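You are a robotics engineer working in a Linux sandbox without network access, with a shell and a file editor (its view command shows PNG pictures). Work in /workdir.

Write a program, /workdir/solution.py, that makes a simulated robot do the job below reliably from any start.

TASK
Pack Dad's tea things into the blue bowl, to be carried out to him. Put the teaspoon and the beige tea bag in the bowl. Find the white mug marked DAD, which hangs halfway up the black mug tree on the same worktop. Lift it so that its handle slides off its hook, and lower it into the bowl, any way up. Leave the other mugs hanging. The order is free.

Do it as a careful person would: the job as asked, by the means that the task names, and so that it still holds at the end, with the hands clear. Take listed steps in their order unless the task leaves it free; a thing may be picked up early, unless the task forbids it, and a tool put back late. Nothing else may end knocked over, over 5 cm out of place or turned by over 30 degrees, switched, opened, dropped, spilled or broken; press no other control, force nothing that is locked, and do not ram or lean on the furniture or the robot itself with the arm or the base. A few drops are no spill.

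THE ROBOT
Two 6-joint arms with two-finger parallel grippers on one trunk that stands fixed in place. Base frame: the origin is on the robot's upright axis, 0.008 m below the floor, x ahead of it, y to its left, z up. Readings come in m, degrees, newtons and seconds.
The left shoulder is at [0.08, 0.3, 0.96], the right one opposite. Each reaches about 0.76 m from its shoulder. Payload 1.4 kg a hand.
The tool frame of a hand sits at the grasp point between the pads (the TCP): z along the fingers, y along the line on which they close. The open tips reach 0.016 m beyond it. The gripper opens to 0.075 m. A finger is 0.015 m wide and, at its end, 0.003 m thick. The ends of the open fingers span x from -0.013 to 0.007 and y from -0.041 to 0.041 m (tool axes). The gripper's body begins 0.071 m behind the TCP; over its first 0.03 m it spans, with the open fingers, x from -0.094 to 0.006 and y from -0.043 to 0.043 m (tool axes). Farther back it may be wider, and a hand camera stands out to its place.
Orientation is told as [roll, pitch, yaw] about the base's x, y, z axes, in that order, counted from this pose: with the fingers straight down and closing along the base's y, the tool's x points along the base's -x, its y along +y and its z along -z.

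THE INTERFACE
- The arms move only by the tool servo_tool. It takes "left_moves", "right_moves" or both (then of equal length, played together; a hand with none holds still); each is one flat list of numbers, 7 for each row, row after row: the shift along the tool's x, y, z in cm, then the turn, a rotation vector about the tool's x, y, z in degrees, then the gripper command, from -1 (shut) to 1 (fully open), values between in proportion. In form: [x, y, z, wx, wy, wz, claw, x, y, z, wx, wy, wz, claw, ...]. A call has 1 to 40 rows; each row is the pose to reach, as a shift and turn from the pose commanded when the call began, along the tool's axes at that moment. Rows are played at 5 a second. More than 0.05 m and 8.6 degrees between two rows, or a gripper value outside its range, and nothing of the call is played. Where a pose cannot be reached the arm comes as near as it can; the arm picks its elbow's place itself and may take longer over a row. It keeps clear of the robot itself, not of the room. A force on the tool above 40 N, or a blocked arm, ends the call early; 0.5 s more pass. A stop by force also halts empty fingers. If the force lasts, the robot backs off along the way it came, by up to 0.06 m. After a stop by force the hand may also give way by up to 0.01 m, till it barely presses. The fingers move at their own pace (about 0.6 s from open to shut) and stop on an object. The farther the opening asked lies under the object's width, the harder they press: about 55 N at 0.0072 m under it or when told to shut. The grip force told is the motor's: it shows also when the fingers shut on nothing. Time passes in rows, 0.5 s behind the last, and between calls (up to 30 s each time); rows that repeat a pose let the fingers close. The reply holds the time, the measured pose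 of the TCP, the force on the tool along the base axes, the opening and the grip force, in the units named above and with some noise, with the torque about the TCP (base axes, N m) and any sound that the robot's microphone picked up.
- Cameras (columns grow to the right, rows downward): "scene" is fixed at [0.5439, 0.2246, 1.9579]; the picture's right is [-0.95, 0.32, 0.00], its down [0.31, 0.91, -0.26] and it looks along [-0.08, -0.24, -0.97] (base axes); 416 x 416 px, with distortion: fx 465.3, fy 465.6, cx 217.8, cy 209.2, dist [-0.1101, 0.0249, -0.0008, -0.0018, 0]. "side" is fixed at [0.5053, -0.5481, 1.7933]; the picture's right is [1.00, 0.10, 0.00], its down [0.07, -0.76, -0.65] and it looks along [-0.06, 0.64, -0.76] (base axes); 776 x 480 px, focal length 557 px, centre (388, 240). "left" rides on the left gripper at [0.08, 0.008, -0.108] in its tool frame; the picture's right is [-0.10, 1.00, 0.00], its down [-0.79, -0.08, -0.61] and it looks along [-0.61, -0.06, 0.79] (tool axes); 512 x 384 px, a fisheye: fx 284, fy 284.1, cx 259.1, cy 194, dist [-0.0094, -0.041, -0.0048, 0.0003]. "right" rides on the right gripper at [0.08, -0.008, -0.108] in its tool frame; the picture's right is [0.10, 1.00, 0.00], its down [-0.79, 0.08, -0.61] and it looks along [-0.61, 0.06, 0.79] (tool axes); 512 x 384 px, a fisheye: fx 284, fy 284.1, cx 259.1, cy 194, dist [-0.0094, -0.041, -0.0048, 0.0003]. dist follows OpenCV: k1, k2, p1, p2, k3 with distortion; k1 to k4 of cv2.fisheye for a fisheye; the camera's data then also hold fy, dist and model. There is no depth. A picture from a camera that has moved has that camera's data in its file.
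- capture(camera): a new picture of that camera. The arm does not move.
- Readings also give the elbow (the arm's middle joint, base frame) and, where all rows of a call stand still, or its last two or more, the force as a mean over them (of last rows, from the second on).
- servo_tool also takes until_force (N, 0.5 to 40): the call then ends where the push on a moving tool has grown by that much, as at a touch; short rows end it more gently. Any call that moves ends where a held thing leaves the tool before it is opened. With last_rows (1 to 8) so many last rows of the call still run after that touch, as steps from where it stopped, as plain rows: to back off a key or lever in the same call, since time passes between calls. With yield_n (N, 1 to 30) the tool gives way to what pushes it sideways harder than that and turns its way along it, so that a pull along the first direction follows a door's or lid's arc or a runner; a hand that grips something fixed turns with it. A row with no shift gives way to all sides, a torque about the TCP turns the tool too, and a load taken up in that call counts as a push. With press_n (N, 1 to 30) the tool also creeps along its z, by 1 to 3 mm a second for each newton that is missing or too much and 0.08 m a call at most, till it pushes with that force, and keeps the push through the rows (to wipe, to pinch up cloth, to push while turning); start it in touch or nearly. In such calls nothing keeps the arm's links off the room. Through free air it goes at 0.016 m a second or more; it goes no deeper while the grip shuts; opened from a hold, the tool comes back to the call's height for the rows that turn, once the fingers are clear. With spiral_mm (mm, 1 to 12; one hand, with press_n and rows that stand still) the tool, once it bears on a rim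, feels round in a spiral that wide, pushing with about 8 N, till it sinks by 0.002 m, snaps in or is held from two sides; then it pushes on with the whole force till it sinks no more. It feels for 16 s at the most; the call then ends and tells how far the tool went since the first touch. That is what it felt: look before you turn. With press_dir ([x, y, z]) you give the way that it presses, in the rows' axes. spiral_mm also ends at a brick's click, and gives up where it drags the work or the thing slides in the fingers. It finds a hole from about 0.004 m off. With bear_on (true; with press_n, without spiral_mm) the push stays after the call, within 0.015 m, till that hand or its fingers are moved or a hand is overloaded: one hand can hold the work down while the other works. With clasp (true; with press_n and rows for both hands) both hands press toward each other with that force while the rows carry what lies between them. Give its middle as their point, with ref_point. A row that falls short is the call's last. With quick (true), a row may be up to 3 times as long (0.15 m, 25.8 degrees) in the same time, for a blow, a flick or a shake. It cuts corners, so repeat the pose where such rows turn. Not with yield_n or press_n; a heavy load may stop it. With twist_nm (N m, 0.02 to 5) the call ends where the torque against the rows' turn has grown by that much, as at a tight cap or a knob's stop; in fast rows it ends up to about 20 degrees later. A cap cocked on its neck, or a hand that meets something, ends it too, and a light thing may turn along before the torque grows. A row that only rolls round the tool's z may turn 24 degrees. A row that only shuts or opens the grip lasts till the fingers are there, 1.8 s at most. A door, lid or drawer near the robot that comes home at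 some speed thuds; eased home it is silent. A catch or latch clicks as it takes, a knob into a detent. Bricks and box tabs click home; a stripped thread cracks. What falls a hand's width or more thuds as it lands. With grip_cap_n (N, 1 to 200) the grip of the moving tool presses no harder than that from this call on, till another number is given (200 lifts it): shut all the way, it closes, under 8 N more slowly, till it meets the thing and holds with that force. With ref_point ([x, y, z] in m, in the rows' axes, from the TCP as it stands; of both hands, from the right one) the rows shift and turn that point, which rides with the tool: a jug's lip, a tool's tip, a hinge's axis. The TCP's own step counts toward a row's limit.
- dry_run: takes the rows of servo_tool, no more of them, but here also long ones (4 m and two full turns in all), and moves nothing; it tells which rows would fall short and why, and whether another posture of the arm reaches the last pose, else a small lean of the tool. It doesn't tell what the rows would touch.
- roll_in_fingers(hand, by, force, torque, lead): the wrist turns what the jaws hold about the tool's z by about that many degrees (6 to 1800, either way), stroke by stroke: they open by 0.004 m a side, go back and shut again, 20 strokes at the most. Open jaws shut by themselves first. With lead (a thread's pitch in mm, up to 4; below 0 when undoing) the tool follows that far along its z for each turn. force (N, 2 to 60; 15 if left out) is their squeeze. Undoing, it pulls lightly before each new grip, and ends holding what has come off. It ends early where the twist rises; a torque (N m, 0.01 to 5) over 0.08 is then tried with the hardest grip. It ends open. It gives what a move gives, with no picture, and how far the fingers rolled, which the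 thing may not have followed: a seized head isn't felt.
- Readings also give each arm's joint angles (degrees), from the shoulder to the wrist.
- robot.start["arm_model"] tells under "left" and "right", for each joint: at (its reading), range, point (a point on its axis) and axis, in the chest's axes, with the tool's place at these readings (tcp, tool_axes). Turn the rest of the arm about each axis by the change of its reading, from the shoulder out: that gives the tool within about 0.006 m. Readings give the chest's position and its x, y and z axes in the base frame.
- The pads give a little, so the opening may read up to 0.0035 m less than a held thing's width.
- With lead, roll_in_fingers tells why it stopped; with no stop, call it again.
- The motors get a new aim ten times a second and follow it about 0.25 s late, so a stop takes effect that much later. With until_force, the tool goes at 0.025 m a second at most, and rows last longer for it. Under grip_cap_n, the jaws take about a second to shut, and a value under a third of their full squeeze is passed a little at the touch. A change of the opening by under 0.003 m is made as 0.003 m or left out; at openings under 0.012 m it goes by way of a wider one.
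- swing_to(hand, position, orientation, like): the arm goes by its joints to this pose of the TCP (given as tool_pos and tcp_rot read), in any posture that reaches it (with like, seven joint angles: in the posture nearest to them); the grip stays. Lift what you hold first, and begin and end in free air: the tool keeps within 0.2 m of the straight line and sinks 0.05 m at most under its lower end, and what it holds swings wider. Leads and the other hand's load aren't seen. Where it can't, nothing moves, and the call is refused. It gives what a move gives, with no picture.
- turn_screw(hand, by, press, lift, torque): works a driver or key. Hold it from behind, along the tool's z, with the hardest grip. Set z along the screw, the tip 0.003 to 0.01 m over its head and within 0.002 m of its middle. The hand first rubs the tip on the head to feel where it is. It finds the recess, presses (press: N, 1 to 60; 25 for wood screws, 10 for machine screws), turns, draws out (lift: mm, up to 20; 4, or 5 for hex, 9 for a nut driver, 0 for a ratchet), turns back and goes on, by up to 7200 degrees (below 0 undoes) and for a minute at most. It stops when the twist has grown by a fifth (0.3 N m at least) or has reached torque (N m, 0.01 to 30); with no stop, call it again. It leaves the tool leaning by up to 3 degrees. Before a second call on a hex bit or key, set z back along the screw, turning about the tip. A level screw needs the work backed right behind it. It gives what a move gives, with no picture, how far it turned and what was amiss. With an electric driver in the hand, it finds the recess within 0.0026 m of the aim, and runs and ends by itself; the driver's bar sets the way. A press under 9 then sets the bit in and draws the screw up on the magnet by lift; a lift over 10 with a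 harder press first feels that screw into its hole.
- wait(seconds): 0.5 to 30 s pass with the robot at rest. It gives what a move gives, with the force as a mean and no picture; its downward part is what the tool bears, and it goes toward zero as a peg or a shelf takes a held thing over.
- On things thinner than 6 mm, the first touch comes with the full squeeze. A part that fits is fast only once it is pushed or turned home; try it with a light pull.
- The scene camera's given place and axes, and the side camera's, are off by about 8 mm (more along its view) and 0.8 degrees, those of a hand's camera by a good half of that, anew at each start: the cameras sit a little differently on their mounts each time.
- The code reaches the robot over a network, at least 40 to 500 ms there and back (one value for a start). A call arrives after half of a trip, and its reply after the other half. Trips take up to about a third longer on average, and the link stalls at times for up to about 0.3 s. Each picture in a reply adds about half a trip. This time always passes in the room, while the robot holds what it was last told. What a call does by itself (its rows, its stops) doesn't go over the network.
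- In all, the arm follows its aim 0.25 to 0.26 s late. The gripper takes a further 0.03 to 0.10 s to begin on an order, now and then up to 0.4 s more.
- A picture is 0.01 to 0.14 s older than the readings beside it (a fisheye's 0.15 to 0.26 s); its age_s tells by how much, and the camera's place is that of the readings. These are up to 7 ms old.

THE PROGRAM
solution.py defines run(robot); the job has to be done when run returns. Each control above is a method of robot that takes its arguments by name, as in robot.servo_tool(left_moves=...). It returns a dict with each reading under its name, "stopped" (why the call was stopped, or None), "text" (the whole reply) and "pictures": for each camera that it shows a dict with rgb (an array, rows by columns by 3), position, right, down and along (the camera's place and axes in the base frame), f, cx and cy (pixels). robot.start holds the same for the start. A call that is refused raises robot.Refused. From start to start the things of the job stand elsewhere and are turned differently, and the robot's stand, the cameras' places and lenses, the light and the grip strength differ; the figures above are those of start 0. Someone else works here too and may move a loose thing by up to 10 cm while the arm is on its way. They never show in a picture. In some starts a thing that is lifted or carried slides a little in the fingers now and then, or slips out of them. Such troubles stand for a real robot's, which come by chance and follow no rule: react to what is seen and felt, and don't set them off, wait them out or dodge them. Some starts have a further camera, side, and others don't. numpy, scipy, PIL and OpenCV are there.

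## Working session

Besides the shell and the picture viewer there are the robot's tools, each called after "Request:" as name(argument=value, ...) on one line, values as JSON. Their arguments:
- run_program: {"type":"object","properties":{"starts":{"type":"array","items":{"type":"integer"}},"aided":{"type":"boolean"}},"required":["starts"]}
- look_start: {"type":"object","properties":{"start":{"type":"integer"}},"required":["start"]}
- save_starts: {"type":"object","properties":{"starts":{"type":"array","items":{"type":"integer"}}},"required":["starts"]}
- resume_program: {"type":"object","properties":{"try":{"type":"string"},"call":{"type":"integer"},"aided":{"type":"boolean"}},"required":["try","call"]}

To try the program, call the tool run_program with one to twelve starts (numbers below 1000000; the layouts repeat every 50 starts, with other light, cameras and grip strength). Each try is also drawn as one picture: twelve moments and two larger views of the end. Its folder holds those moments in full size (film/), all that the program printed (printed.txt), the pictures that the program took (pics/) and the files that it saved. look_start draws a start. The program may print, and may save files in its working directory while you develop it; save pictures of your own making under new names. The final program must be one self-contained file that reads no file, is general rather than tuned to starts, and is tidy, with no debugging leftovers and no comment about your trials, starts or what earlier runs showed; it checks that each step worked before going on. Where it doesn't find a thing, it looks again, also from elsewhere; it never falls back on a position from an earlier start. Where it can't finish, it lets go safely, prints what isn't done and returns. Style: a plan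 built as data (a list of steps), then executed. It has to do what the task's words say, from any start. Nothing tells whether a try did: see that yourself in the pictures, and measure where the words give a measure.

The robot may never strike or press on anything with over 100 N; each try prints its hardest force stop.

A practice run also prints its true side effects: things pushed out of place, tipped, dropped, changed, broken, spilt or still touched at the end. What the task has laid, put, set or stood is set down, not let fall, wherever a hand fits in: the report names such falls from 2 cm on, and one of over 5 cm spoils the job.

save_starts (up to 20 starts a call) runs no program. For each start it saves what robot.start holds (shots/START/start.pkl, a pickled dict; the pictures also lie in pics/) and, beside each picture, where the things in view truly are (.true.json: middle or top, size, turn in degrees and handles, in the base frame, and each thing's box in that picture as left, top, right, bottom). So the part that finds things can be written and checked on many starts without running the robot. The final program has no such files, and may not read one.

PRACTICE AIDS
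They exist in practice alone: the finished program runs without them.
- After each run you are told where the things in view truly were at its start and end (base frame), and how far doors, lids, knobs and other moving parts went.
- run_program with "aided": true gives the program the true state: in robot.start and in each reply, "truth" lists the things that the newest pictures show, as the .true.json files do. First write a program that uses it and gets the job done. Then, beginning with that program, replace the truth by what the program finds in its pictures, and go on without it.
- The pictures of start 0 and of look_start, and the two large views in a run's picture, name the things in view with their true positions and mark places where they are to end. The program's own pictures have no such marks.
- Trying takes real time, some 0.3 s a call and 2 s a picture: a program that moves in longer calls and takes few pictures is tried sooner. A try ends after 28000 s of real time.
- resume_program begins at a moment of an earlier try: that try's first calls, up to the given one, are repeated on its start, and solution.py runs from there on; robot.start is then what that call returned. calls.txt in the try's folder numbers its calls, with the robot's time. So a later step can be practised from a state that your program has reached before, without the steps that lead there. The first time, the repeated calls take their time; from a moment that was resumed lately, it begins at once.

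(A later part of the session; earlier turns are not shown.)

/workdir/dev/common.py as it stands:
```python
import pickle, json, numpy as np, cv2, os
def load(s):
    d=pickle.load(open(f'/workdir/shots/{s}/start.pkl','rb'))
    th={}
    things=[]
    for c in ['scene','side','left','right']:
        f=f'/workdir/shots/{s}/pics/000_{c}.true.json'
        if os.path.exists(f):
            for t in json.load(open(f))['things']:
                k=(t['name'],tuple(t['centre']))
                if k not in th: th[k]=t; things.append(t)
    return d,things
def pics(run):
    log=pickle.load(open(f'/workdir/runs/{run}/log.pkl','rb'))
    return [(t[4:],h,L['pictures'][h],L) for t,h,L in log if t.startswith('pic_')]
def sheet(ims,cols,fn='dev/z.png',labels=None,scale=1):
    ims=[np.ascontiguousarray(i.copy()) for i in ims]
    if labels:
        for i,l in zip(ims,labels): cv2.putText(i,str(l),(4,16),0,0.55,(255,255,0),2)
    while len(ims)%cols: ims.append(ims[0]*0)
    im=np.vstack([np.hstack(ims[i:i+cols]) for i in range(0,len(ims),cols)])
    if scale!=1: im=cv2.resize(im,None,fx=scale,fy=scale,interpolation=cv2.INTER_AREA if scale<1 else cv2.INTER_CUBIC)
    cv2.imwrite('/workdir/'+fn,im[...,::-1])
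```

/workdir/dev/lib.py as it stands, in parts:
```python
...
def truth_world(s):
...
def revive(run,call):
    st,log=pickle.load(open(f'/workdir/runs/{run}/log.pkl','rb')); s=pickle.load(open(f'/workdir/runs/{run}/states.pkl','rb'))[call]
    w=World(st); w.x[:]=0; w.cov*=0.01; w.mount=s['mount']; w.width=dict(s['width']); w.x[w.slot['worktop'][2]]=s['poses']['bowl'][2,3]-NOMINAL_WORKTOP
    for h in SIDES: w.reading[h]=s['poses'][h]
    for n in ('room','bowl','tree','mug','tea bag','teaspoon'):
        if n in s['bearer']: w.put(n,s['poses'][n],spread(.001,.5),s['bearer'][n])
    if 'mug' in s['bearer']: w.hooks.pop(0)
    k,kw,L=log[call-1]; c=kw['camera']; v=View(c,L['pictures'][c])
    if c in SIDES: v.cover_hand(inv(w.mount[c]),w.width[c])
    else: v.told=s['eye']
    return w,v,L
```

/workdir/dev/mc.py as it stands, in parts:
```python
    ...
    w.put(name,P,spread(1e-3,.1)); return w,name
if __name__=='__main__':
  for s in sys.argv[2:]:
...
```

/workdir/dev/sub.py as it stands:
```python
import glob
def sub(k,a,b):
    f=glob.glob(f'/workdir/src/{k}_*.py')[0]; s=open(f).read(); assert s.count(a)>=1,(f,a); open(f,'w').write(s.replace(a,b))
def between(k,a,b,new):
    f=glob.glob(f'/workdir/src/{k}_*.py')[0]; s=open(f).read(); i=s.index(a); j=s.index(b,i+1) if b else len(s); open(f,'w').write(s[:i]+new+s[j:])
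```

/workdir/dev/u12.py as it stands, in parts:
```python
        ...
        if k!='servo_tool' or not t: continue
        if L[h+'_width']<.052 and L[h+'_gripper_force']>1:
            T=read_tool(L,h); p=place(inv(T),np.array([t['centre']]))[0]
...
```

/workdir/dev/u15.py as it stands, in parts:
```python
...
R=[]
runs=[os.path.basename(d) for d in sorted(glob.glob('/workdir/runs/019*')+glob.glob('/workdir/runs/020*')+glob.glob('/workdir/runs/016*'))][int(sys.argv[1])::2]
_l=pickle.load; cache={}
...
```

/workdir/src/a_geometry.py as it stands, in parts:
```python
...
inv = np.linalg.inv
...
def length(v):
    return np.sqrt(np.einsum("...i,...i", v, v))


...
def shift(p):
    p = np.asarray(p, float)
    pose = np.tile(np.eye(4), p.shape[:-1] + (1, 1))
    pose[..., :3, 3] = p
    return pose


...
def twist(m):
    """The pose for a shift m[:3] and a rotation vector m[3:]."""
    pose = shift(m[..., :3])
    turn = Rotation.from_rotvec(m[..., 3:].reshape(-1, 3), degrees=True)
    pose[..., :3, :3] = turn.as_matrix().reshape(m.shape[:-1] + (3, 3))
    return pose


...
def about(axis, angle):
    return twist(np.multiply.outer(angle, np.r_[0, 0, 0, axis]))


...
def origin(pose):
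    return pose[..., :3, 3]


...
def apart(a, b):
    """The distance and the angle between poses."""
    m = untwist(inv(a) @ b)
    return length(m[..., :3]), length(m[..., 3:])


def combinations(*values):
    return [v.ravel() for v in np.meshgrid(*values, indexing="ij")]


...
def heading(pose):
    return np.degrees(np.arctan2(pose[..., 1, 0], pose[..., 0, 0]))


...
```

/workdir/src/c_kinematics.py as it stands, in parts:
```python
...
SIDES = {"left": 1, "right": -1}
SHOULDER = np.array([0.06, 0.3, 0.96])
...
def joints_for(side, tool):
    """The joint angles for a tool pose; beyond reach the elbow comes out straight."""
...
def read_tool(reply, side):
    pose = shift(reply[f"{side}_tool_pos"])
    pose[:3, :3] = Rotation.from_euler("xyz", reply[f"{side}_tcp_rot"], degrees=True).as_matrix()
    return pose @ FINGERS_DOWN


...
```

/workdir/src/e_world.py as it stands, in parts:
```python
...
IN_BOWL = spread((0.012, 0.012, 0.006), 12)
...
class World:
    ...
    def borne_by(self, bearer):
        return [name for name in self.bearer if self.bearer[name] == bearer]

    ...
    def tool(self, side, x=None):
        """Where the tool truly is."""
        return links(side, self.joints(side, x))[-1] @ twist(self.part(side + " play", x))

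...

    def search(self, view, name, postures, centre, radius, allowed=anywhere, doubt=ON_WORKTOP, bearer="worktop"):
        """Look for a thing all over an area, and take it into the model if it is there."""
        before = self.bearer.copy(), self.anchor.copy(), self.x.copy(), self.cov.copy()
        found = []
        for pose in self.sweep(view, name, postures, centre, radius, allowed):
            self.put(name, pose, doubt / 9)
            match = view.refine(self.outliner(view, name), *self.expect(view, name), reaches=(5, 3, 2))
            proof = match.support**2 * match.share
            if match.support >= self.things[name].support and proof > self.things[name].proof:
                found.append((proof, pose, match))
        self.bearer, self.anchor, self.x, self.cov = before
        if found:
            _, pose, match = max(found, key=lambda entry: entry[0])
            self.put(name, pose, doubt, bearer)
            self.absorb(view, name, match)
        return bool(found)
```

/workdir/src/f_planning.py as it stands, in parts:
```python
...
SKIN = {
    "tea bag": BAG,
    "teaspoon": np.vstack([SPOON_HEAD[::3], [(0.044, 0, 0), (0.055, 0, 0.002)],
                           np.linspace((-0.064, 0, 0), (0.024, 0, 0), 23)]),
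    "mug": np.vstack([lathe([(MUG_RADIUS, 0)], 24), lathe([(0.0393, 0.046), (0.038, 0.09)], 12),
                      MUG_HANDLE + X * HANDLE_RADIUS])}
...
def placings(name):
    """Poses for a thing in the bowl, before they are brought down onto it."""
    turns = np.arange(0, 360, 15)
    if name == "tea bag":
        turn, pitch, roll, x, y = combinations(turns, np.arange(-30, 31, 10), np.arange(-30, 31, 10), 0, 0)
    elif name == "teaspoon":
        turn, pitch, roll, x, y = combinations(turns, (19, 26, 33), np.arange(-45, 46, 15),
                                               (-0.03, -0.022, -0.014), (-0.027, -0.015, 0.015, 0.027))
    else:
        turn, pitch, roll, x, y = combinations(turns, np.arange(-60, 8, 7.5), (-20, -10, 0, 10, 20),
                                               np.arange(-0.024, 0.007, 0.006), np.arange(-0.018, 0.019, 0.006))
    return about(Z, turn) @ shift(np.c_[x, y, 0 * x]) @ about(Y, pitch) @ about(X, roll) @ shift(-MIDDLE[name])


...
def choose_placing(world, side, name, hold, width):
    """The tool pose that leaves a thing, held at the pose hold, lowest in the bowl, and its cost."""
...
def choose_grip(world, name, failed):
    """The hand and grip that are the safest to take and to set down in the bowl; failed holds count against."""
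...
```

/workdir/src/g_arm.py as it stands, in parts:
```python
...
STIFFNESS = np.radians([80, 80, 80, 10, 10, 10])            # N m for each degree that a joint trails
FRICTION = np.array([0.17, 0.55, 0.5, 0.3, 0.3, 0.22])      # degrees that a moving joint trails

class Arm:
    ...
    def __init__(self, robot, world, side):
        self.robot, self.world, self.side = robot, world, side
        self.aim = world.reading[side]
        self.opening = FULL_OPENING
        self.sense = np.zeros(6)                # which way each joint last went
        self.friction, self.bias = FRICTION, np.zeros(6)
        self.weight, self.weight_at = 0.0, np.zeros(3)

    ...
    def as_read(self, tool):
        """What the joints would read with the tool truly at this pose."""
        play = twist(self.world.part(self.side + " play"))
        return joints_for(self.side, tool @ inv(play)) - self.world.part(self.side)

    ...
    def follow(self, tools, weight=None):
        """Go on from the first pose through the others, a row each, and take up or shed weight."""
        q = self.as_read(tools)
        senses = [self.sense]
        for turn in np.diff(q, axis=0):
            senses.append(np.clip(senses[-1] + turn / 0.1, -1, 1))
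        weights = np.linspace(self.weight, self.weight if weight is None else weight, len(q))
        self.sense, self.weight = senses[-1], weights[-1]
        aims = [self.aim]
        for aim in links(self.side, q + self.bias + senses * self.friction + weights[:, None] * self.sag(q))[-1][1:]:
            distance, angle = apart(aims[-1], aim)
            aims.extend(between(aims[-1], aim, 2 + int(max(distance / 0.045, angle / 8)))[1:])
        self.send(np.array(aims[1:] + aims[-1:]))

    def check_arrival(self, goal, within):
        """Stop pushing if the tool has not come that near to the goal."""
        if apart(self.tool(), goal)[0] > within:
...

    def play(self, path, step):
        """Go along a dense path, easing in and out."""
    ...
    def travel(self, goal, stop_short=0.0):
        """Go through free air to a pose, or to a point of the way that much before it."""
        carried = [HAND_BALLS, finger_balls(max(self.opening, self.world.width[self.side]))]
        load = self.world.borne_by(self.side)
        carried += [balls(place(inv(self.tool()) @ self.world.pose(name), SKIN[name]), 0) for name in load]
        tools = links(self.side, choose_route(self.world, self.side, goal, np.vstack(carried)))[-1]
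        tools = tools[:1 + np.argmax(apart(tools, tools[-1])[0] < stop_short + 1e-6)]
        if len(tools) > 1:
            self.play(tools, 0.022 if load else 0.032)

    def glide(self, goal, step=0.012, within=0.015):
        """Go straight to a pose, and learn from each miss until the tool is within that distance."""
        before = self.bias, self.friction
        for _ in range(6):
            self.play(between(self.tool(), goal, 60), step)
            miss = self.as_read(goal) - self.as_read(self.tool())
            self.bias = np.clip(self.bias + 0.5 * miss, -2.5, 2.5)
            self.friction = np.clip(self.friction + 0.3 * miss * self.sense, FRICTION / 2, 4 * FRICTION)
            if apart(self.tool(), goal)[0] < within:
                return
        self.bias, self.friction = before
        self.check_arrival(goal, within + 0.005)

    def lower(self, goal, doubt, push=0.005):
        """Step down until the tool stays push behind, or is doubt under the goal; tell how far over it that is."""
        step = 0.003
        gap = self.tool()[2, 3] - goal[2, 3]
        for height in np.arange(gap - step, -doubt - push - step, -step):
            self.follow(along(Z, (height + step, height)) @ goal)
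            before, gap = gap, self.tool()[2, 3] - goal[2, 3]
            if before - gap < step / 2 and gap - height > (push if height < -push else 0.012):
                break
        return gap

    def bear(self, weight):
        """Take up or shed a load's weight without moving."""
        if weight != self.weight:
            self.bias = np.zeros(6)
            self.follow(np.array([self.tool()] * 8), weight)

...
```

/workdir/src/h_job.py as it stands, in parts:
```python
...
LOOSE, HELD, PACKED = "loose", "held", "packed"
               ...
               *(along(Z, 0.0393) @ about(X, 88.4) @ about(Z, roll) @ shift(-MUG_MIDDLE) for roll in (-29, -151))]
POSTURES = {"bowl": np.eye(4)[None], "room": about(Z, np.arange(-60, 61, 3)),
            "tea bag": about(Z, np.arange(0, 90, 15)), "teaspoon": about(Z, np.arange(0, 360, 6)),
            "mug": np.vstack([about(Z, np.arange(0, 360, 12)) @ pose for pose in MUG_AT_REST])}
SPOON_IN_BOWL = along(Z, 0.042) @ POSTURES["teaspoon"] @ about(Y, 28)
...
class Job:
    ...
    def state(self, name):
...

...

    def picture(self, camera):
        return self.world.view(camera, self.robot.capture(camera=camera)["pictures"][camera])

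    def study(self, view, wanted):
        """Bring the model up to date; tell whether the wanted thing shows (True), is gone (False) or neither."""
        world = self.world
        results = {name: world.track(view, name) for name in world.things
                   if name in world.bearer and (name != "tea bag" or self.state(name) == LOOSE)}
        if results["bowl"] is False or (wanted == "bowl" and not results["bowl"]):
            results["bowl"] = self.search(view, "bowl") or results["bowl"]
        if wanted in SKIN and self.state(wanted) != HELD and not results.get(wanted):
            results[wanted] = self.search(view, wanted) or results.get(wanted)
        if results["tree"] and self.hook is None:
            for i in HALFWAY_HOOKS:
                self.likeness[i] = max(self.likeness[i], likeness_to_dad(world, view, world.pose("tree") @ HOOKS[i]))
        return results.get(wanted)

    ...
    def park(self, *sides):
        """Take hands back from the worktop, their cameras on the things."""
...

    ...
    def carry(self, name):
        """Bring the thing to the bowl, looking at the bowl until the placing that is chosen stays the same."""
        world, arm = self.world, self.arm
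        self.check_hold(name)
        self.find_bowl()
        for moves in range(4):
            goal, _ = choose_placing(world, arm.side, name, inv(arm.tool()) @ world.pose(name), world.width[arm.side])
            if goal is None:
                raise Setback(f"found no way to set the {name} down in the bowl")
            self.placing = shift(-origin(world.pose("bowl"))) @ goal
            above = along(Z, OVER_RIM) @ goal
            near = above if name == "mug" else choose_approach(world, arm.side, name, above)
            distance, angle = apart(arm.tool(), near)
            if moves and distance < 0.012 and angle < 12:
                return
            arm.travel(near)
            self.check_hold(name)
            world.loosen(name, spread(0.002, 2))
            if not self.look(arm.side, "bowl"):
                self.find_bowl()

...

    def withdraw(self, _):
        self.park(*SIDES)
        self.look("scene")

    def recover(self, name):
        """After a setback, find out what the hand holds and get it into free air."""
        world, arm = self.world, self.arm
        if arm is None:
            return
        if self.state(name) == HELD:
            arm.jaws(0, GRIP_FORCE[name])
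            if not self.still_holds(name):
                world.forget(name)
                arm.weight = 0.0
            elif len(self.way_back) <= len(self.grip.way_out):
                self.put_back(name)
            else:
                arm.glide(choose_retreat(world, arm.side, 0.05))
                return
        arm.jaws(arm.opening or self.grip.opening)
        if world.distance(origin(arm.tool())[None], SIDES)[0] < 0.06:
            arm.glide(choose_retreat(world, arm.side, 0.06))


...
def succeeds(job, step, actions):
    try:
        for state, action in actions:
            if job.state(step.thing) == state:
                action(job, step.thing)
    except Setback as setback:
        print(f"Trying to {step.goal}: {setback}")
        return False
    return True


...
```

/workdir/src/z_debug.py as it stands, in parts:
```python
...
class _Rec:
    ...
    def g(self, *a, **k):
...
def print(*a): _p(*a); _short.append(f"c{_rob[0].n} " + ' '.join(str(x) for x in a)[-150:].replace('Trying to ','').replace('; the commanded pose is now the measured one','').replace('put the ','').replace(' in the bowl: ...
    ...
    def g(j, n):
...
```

View /workdir/dev/z.jpg

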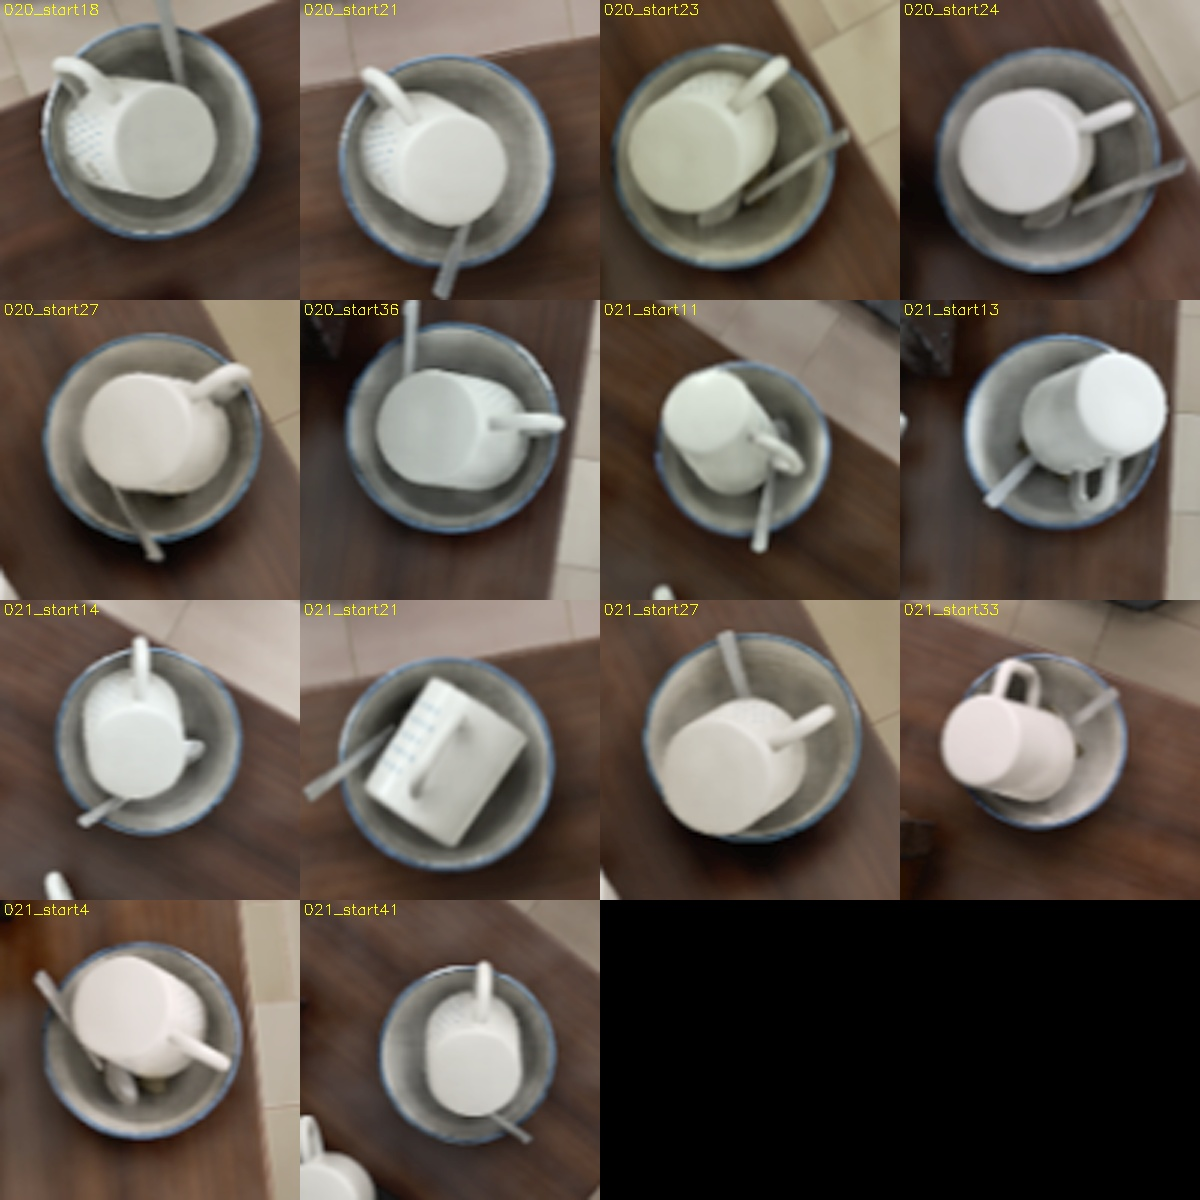

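```bash
cd /workdir/dev; cat > fr.py <<'EOF'
from lib import *
def data(d,h):
    st,log=pickle.load(open(d+'/log.pkl','rb')); aim=read_tool(st,h); out=[]; q0=joints_for(h,aim); sense=np.zeros(6)
    for i,(k,kw,L) in enumerate(log):
        if h+'_moves' not in kw: continue
        m=np.array(kw[h+'_moves']).reshape(-1,7)[:,:6]/(100,100,100,1,1,1); A=aim@twist(m); qc=joints_for(h,np.array([aim,*A]))
        r=read_tool(L,h); q=joints_for(h,r); aim=r if L['stopped'] else A[-1]
        out.append(dict(i=i+1,qc=qc,q0=q0,q=q,stop=bool(L['stopped']),mug=L[h+'_gripper_force']>45 and L[h+'_width']>.009 and L[h+'_width']<.013,n=len(m),r=length((origin(r)-SHOULDER*(1,SIDES[h],1))[:2]))); q0=q
    return out
if __name__=='__main__':
    D={(os.path.basename(d),h):data(d,h) for d in sorted(glob.glob('/workdir/runs/019*')+glob.glob('/workdir/runs/02*')+glob.glob('/workdir/runs/016*')) for h in SIDES}
    pickle.dump(D,open('/tmp/fr.pkl','wb'))
    im=np.full((900,1500,3),255,'uint8')
    for a,run in enumerate(['021_start27','021_start21','021_start11','019_start29','021_start4']):
        for j in (1,2,3):
            x0,y0=a*300,(j-1)*300+150; cv2.line(im,(x0,y0),(x0+290,y0),(0,0,0)); cv2.putText(im,f'{run} j{j}',(x0,y0-135),0,.5,(0,0,0))
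            for t in(-1,1): cv2.line(im,(x0,y0+60*t),(x0+290,y0+60*t),(200,200,200))
            for e in D[run,'left']:
                if e['n']<5 or e['stop']: continue
                dq=e['qc'][-1,j]-e['qc'][-4,j]
                if abs(dq)<.3: continue
                cv2.circle(im,(int(x0+e['r']*400),int(y0-60*(e['qc'][-1,j]-e['q'][j]))),3,(255,0,0) if dq>0 else (0,0,255),1 if e['mug'] else -1)
    cv2.imwrite('z.png',im)
EOF
python3 fr.py
```

```text
(no output)
```

View /workdir/dev/z.png

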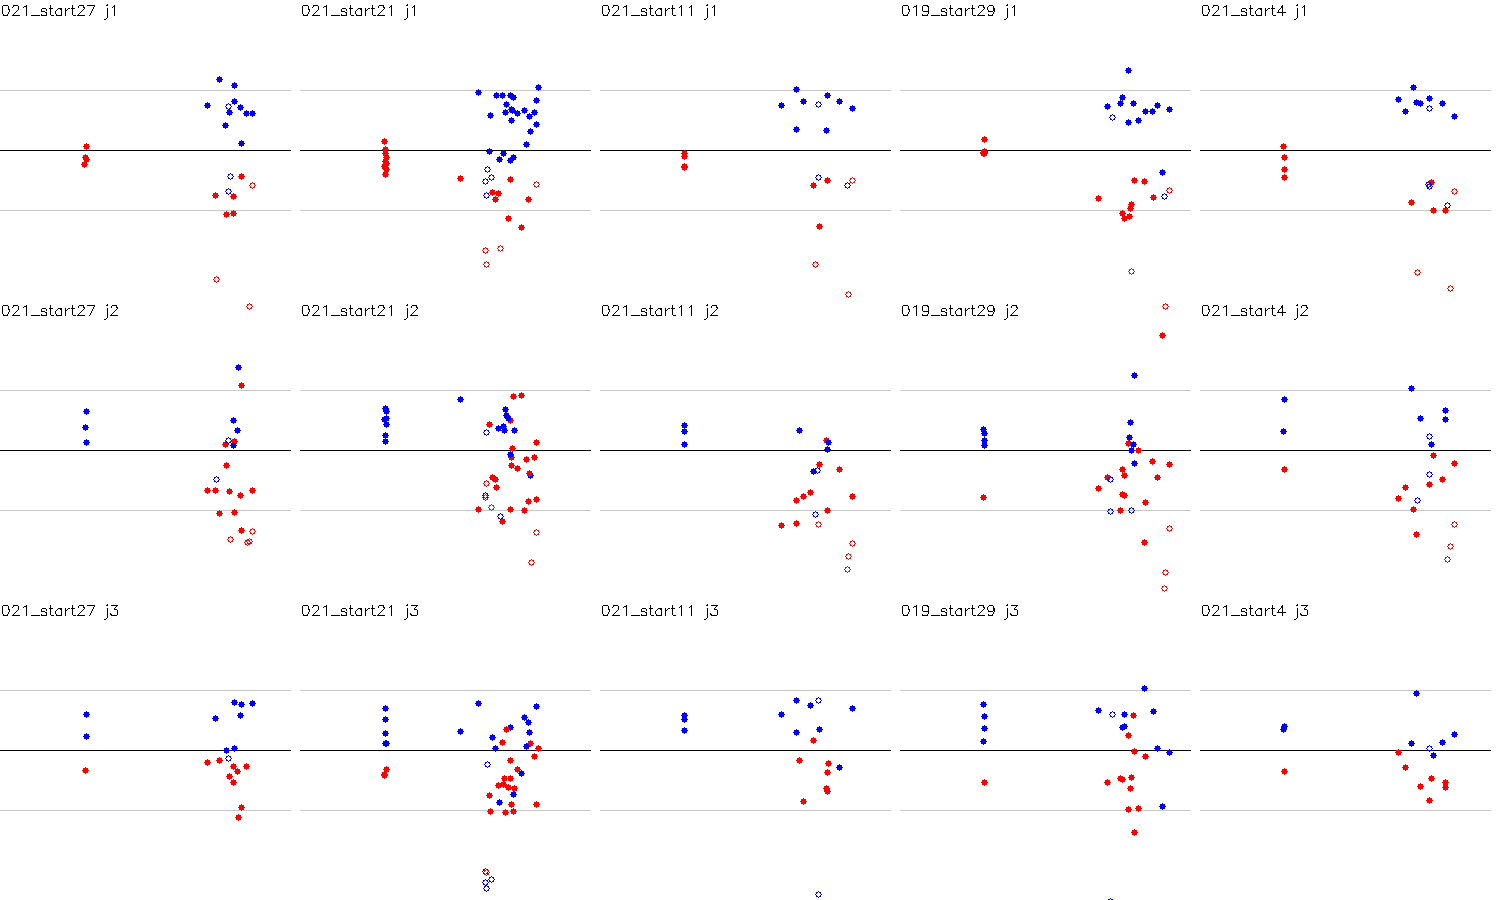

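```bash
cd /workdir/dev; cat > fr2.py <<'EOF'
from lib import *
np.set_printoptions(precision=2)
D=pickle.load(open('/tmp/fr.pkl','rb')); F=[];B=[];S=[]
for k,E in D.items():
    f=[];b=[];s=[]
    for j in range(6):
        P=[(np.sign(e['qc'][-1,j]-e['qc'][-4,j]),e['qc'][-1,j]-e['q'][j]) for e in E if e['n']>=5 and not e['stop'] and not e['mug'] and e['r']>.4 and abs(e['qc'][-1,j]-e['qc'][-4,j])>.5 and (e['q'][j]-e['q0'][j])*(e['qc'][-1,j]-e['qc'][-4,j])>0 and abs(e['q'][j]-e['q0'][j])>2]
        p=[v for a,v in P if a>0]; m=[v for a,v in P if a<0]
        ok=len(p)>1 and len(m)>1
        f.append((np.median(p)-np.median(m))/2 if ok else np.nan); b.append((np.median(p)+np.median(m))/2 if ok else np.nan); s.append(np.std(np.r_[p-np.median(p),m-np.median(m)]) if ok else np.nan)
    F.append(f);B.append(b);S.append(s)
for n,A in(('friction',F),('bias',B),('scatter',S)): print(n); print(np.nanpercentile(A,[0,10,50,90,100],axis=0))
EOF
python3 fr2.py
```

```text
friction
[[ 0.14  0.6  -0.11  0.06  0.22  0.13]
 [ 0.15  0.67  0.26  0.23  0.25  0.25]
 [ 0.19  0.77  0.46  0.39  0.36  0.3 ]
 [ 0.25  0.85  0.66  0.58  0.45  0.41]
 [ 0.27  0.9   0.87  0.73  0.48  0.47]]
bias
[[-0.06 -0.87 -0.42 -1.11 -0.2  -0.16]
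 [-0.03 -0.23 -0.28 -0.21 -0.17 -0.07]
 [ 0.03 -0.08 -0.12 -0.02 -0.01 -0.01]
 [ 0.07 -0.01  0.12  0.21  0.11  0.08]
 [ 0.08  0.04  2.43  0.37  0.21  0.13]]
scatter
[[0.03 0.09 0.21 0.18 0.11 0.04]
 [0.04 0.11 0.28 0.25 0.11 0.07]
 [0.07 0.26 0.43 0.36 0.17 0.13]
 [0.13 0.38 0.66 0.51 0.21 0.22]
 [0.15 0.98 1.61 0.94 0.25 0.28]]
```

```bash
cd /workdir/dev && python3 - <<'EOF'
from sub import *
sub('g','FRICTION = np.array([0.17, 0.55, 0.5, 0.3, 0.3, 0.22])      #','FRICTION = np.array([0.19, 0.72, 0.46, 0.36, 0.34, 0.28])   #')
sub('g','''        self.friction, self.bias = FRICTION, np.zeros(6)
        self.weight,''','''        self.bias = np.zeros(6)                 # what each joint has lately fallen short
        self.weight,''')
sub('g','self.friction, self.bias = FRICTION, np.zeros(6)','self.bias = np.zeros(6)')
sub('g','senses * self.friction','senses * FRICTION')
sub('g','''        if len(tools) > 1:
''','''        if len(tools) > 1:
            self.bias = self.bias / 2
''')
between('g','        before = self.bias, self.friction','    def lower(','''        before = self.bias
        for _ in range(6):
            self.play(between(self.tool(), goal, 60), step)
            self.bias = np.clip(self.bias + 0.6 * (self.as_read(goal) - self.as_read(self.tool())), -2.5, 2.5)
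            if apart(self.tool(), goal)[0] < within:
                return
        self.bias = before
        self.check_arrival(goal, within + 0.005)

''')
sub('f','''combinations(turns, np.arange(-30, 31, 10), np.arange(-30, 31, 10), 0, 0)''','''combinations(turns, *[np.arange(-30, 31, 10)] * 2, *[(-0.01, 0, 0.01)] * 2)''')
sub('h','if moves and distance < 0.012','if moves and distance < 0.02')
between('h','    def search(','    def picture(','''    def search_worktop(self, view, name):
        middle = origin(self.world.pose("room") @ shift((0.12, -0.33, 0)))
        return self.world.search(view, name, POSTURES[name], middle, 0.36, self.on_worktop)

    def search(self, view, name):
        """Look for a thing wherever it may have got to."""
        world = self.world
        if name not in SKIN:
            pose = world.pose(name)
            return world.search(view, name, about(Z, heading(pose)) @ POSTURES[name], origin(pose), 0.15)
        if self.state(name) == LOOSE:
            return self.search_worktop(view, name)
        bowl = origin(world.pose("bowl"))
        return name == "teaspoon" and world.search(view, name, SPOON_IN_BOWL, bowl, 0.05, doubt=IN_BOWL, bearer="bowl")

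''')
sub('h','''"room": about(Z, np.arange(-60, 61, 3)),
''','''"room": about(Z, np.arange(-60, 61, 3)), "tree": about(Z, np.arange(-30, 31, 6)),
''')
sub('h','''        if wanted in SKIN and self.state''','''        if results["tree"] is False and view.camera == "scene":
            results["tree"] = self.search(view, "tree")
        if wanted in SKIN and self.state''')
between('h','    def withdraw(','    def recover(','''    def withdraw(self, _):
        """Take the hands clear, and see that nothing has come out of the bowl again."""
        self.park(*SIDES)
        view = self.picture("scene")
        for name in self.world.borne_by("bowl"):
            if self.search_worktop(view, name):
                print(f"Not done: the {name} lies outside the bowl again")

''')
sub('h','    except Setback as setback:','    except (Setback, np.linalg.LinAlgError) as setback:')
EOF
cd ..; ./mk; cat > dev/u17.py <<'EOF'
from lib import *
for s in sys.argv[1:]:
    w=truth_world(int(s)); t=time.time(); name='tea bag'; side,g=choose_grip(w,name,[]); P,c=choose_placing(w,side,name,g.hold,g.width); Q=inv(w.pose('bowl'))@P@g.hold
    print(s,side[0],f"op{g.opening*1000:.0f} t{np.degrees(np.arccos(-g.at[2,2])):.0f} r{length(Q[:2,3])*1000:.0f} z{Q[2,3]*1000:.0f} {time.time()-t:.0f}s")
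EOF
cd dev; ./par u17.py | paste - - - -
```

```text
0 l op75 t45 r11 z13 1s	1 l op75 t50 r1 z14 1s	2 l op75 t35 r11 z26 1s	3 l op75 t30 r11 z17 1s
4 l op75 t30 r11 z18 1s	5 l op75 t45 r11 z13 1s	6 l op64 t45 r11 z13 1s	7 l op75 t45 r10 z12 1s
8 l op75 t25 r1 z18 1s	9 l op75 t25 r9 z21 1s	10 l op75 t35 r10 z12 1s	11 l op75 t45 r10 z12 1s
12 l op75 t25 r11 z13 1s	13 l op75 t30 r9 z17 1s	14 l op75 t35 r10 z12 1s	15 l op75 t35 r11 z13 1s
16 l op75 t30 r10 z12 1s	17 l op75 t15 r11 z13 1s	18 l op75 t45 r11 z13 2s	19 l op75 t35 r10 z12 0s
20 l op75 t30 r11 z13 1s	21 l op75 t35 r10 z12 1s	22 l op75 t40 r11 z17 1s	23 l op75 t30 r11 z18 1s
24 l op75 t20 r9 z21 1s	25 l op75 t40 r10 z16 1s	26 l op75 t30 r11 z13 1s	27 l op75 t50 r10 z24 0s
28 l op75 t50 r1 z14 1s	29 l op75 t35 r11 z13 0s	30 l op75 t30 r10 z12 1s	31 l op75 t40 r10 z12 0s
32 l op75 t20 r9 z21 1s	33 l op75 t25 r11 z13 0s	34 l op75 t25 r10 z13 1s	35 l op75 t40 r10 z12 1s
36 l op75 t30 r11 z13 1s	37 r op75 t40 r10 z12 1s	38 l op75 t30 r1 z14 1s	39 l op75 t40 r10 z12 1s
40 l op75 t45 r10 z12 1s	41 l op75 t20 r12 z22 1s	42 l op75 t35 r10 z13 1s	43 l op75 t25 r9 z21 1s
44 l op75 t25 r12 z22 1s	45 l op75 t25 r1 z14 1s	46 l op75 t20 r9 z16 1s	47 l op75 t45 r11 z13 1s
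48 l op75 t20 r11 z17 1s	49 l op75 t45 r1 z14 1s		
```

```bash
cd /workdir && cat mk && ./mk && wc -l src/* && ls
```

```text
#!/bin/bash
cd /workdir; if [ "$1" = final ]; then cat src/[a-y]_*.py > solution.py; else cat src/[a-z]_*.py > solution.py; fi; python3 -m py_compile solution.py && rm -rf __pycache__
  128 src/a_geometry.py
  165 src/b_shapes.py
   75 src/c_kinematics.py
  143 src/d_vision.py
  250 src/e_world.py
  274 src/f_planning.py
  123 src/g_arm.py
  429 src/h_job.py
   89 src/z_debug.py
 1676 total
dev
mk
pics
runs
shots
solution.py
src
start0
```

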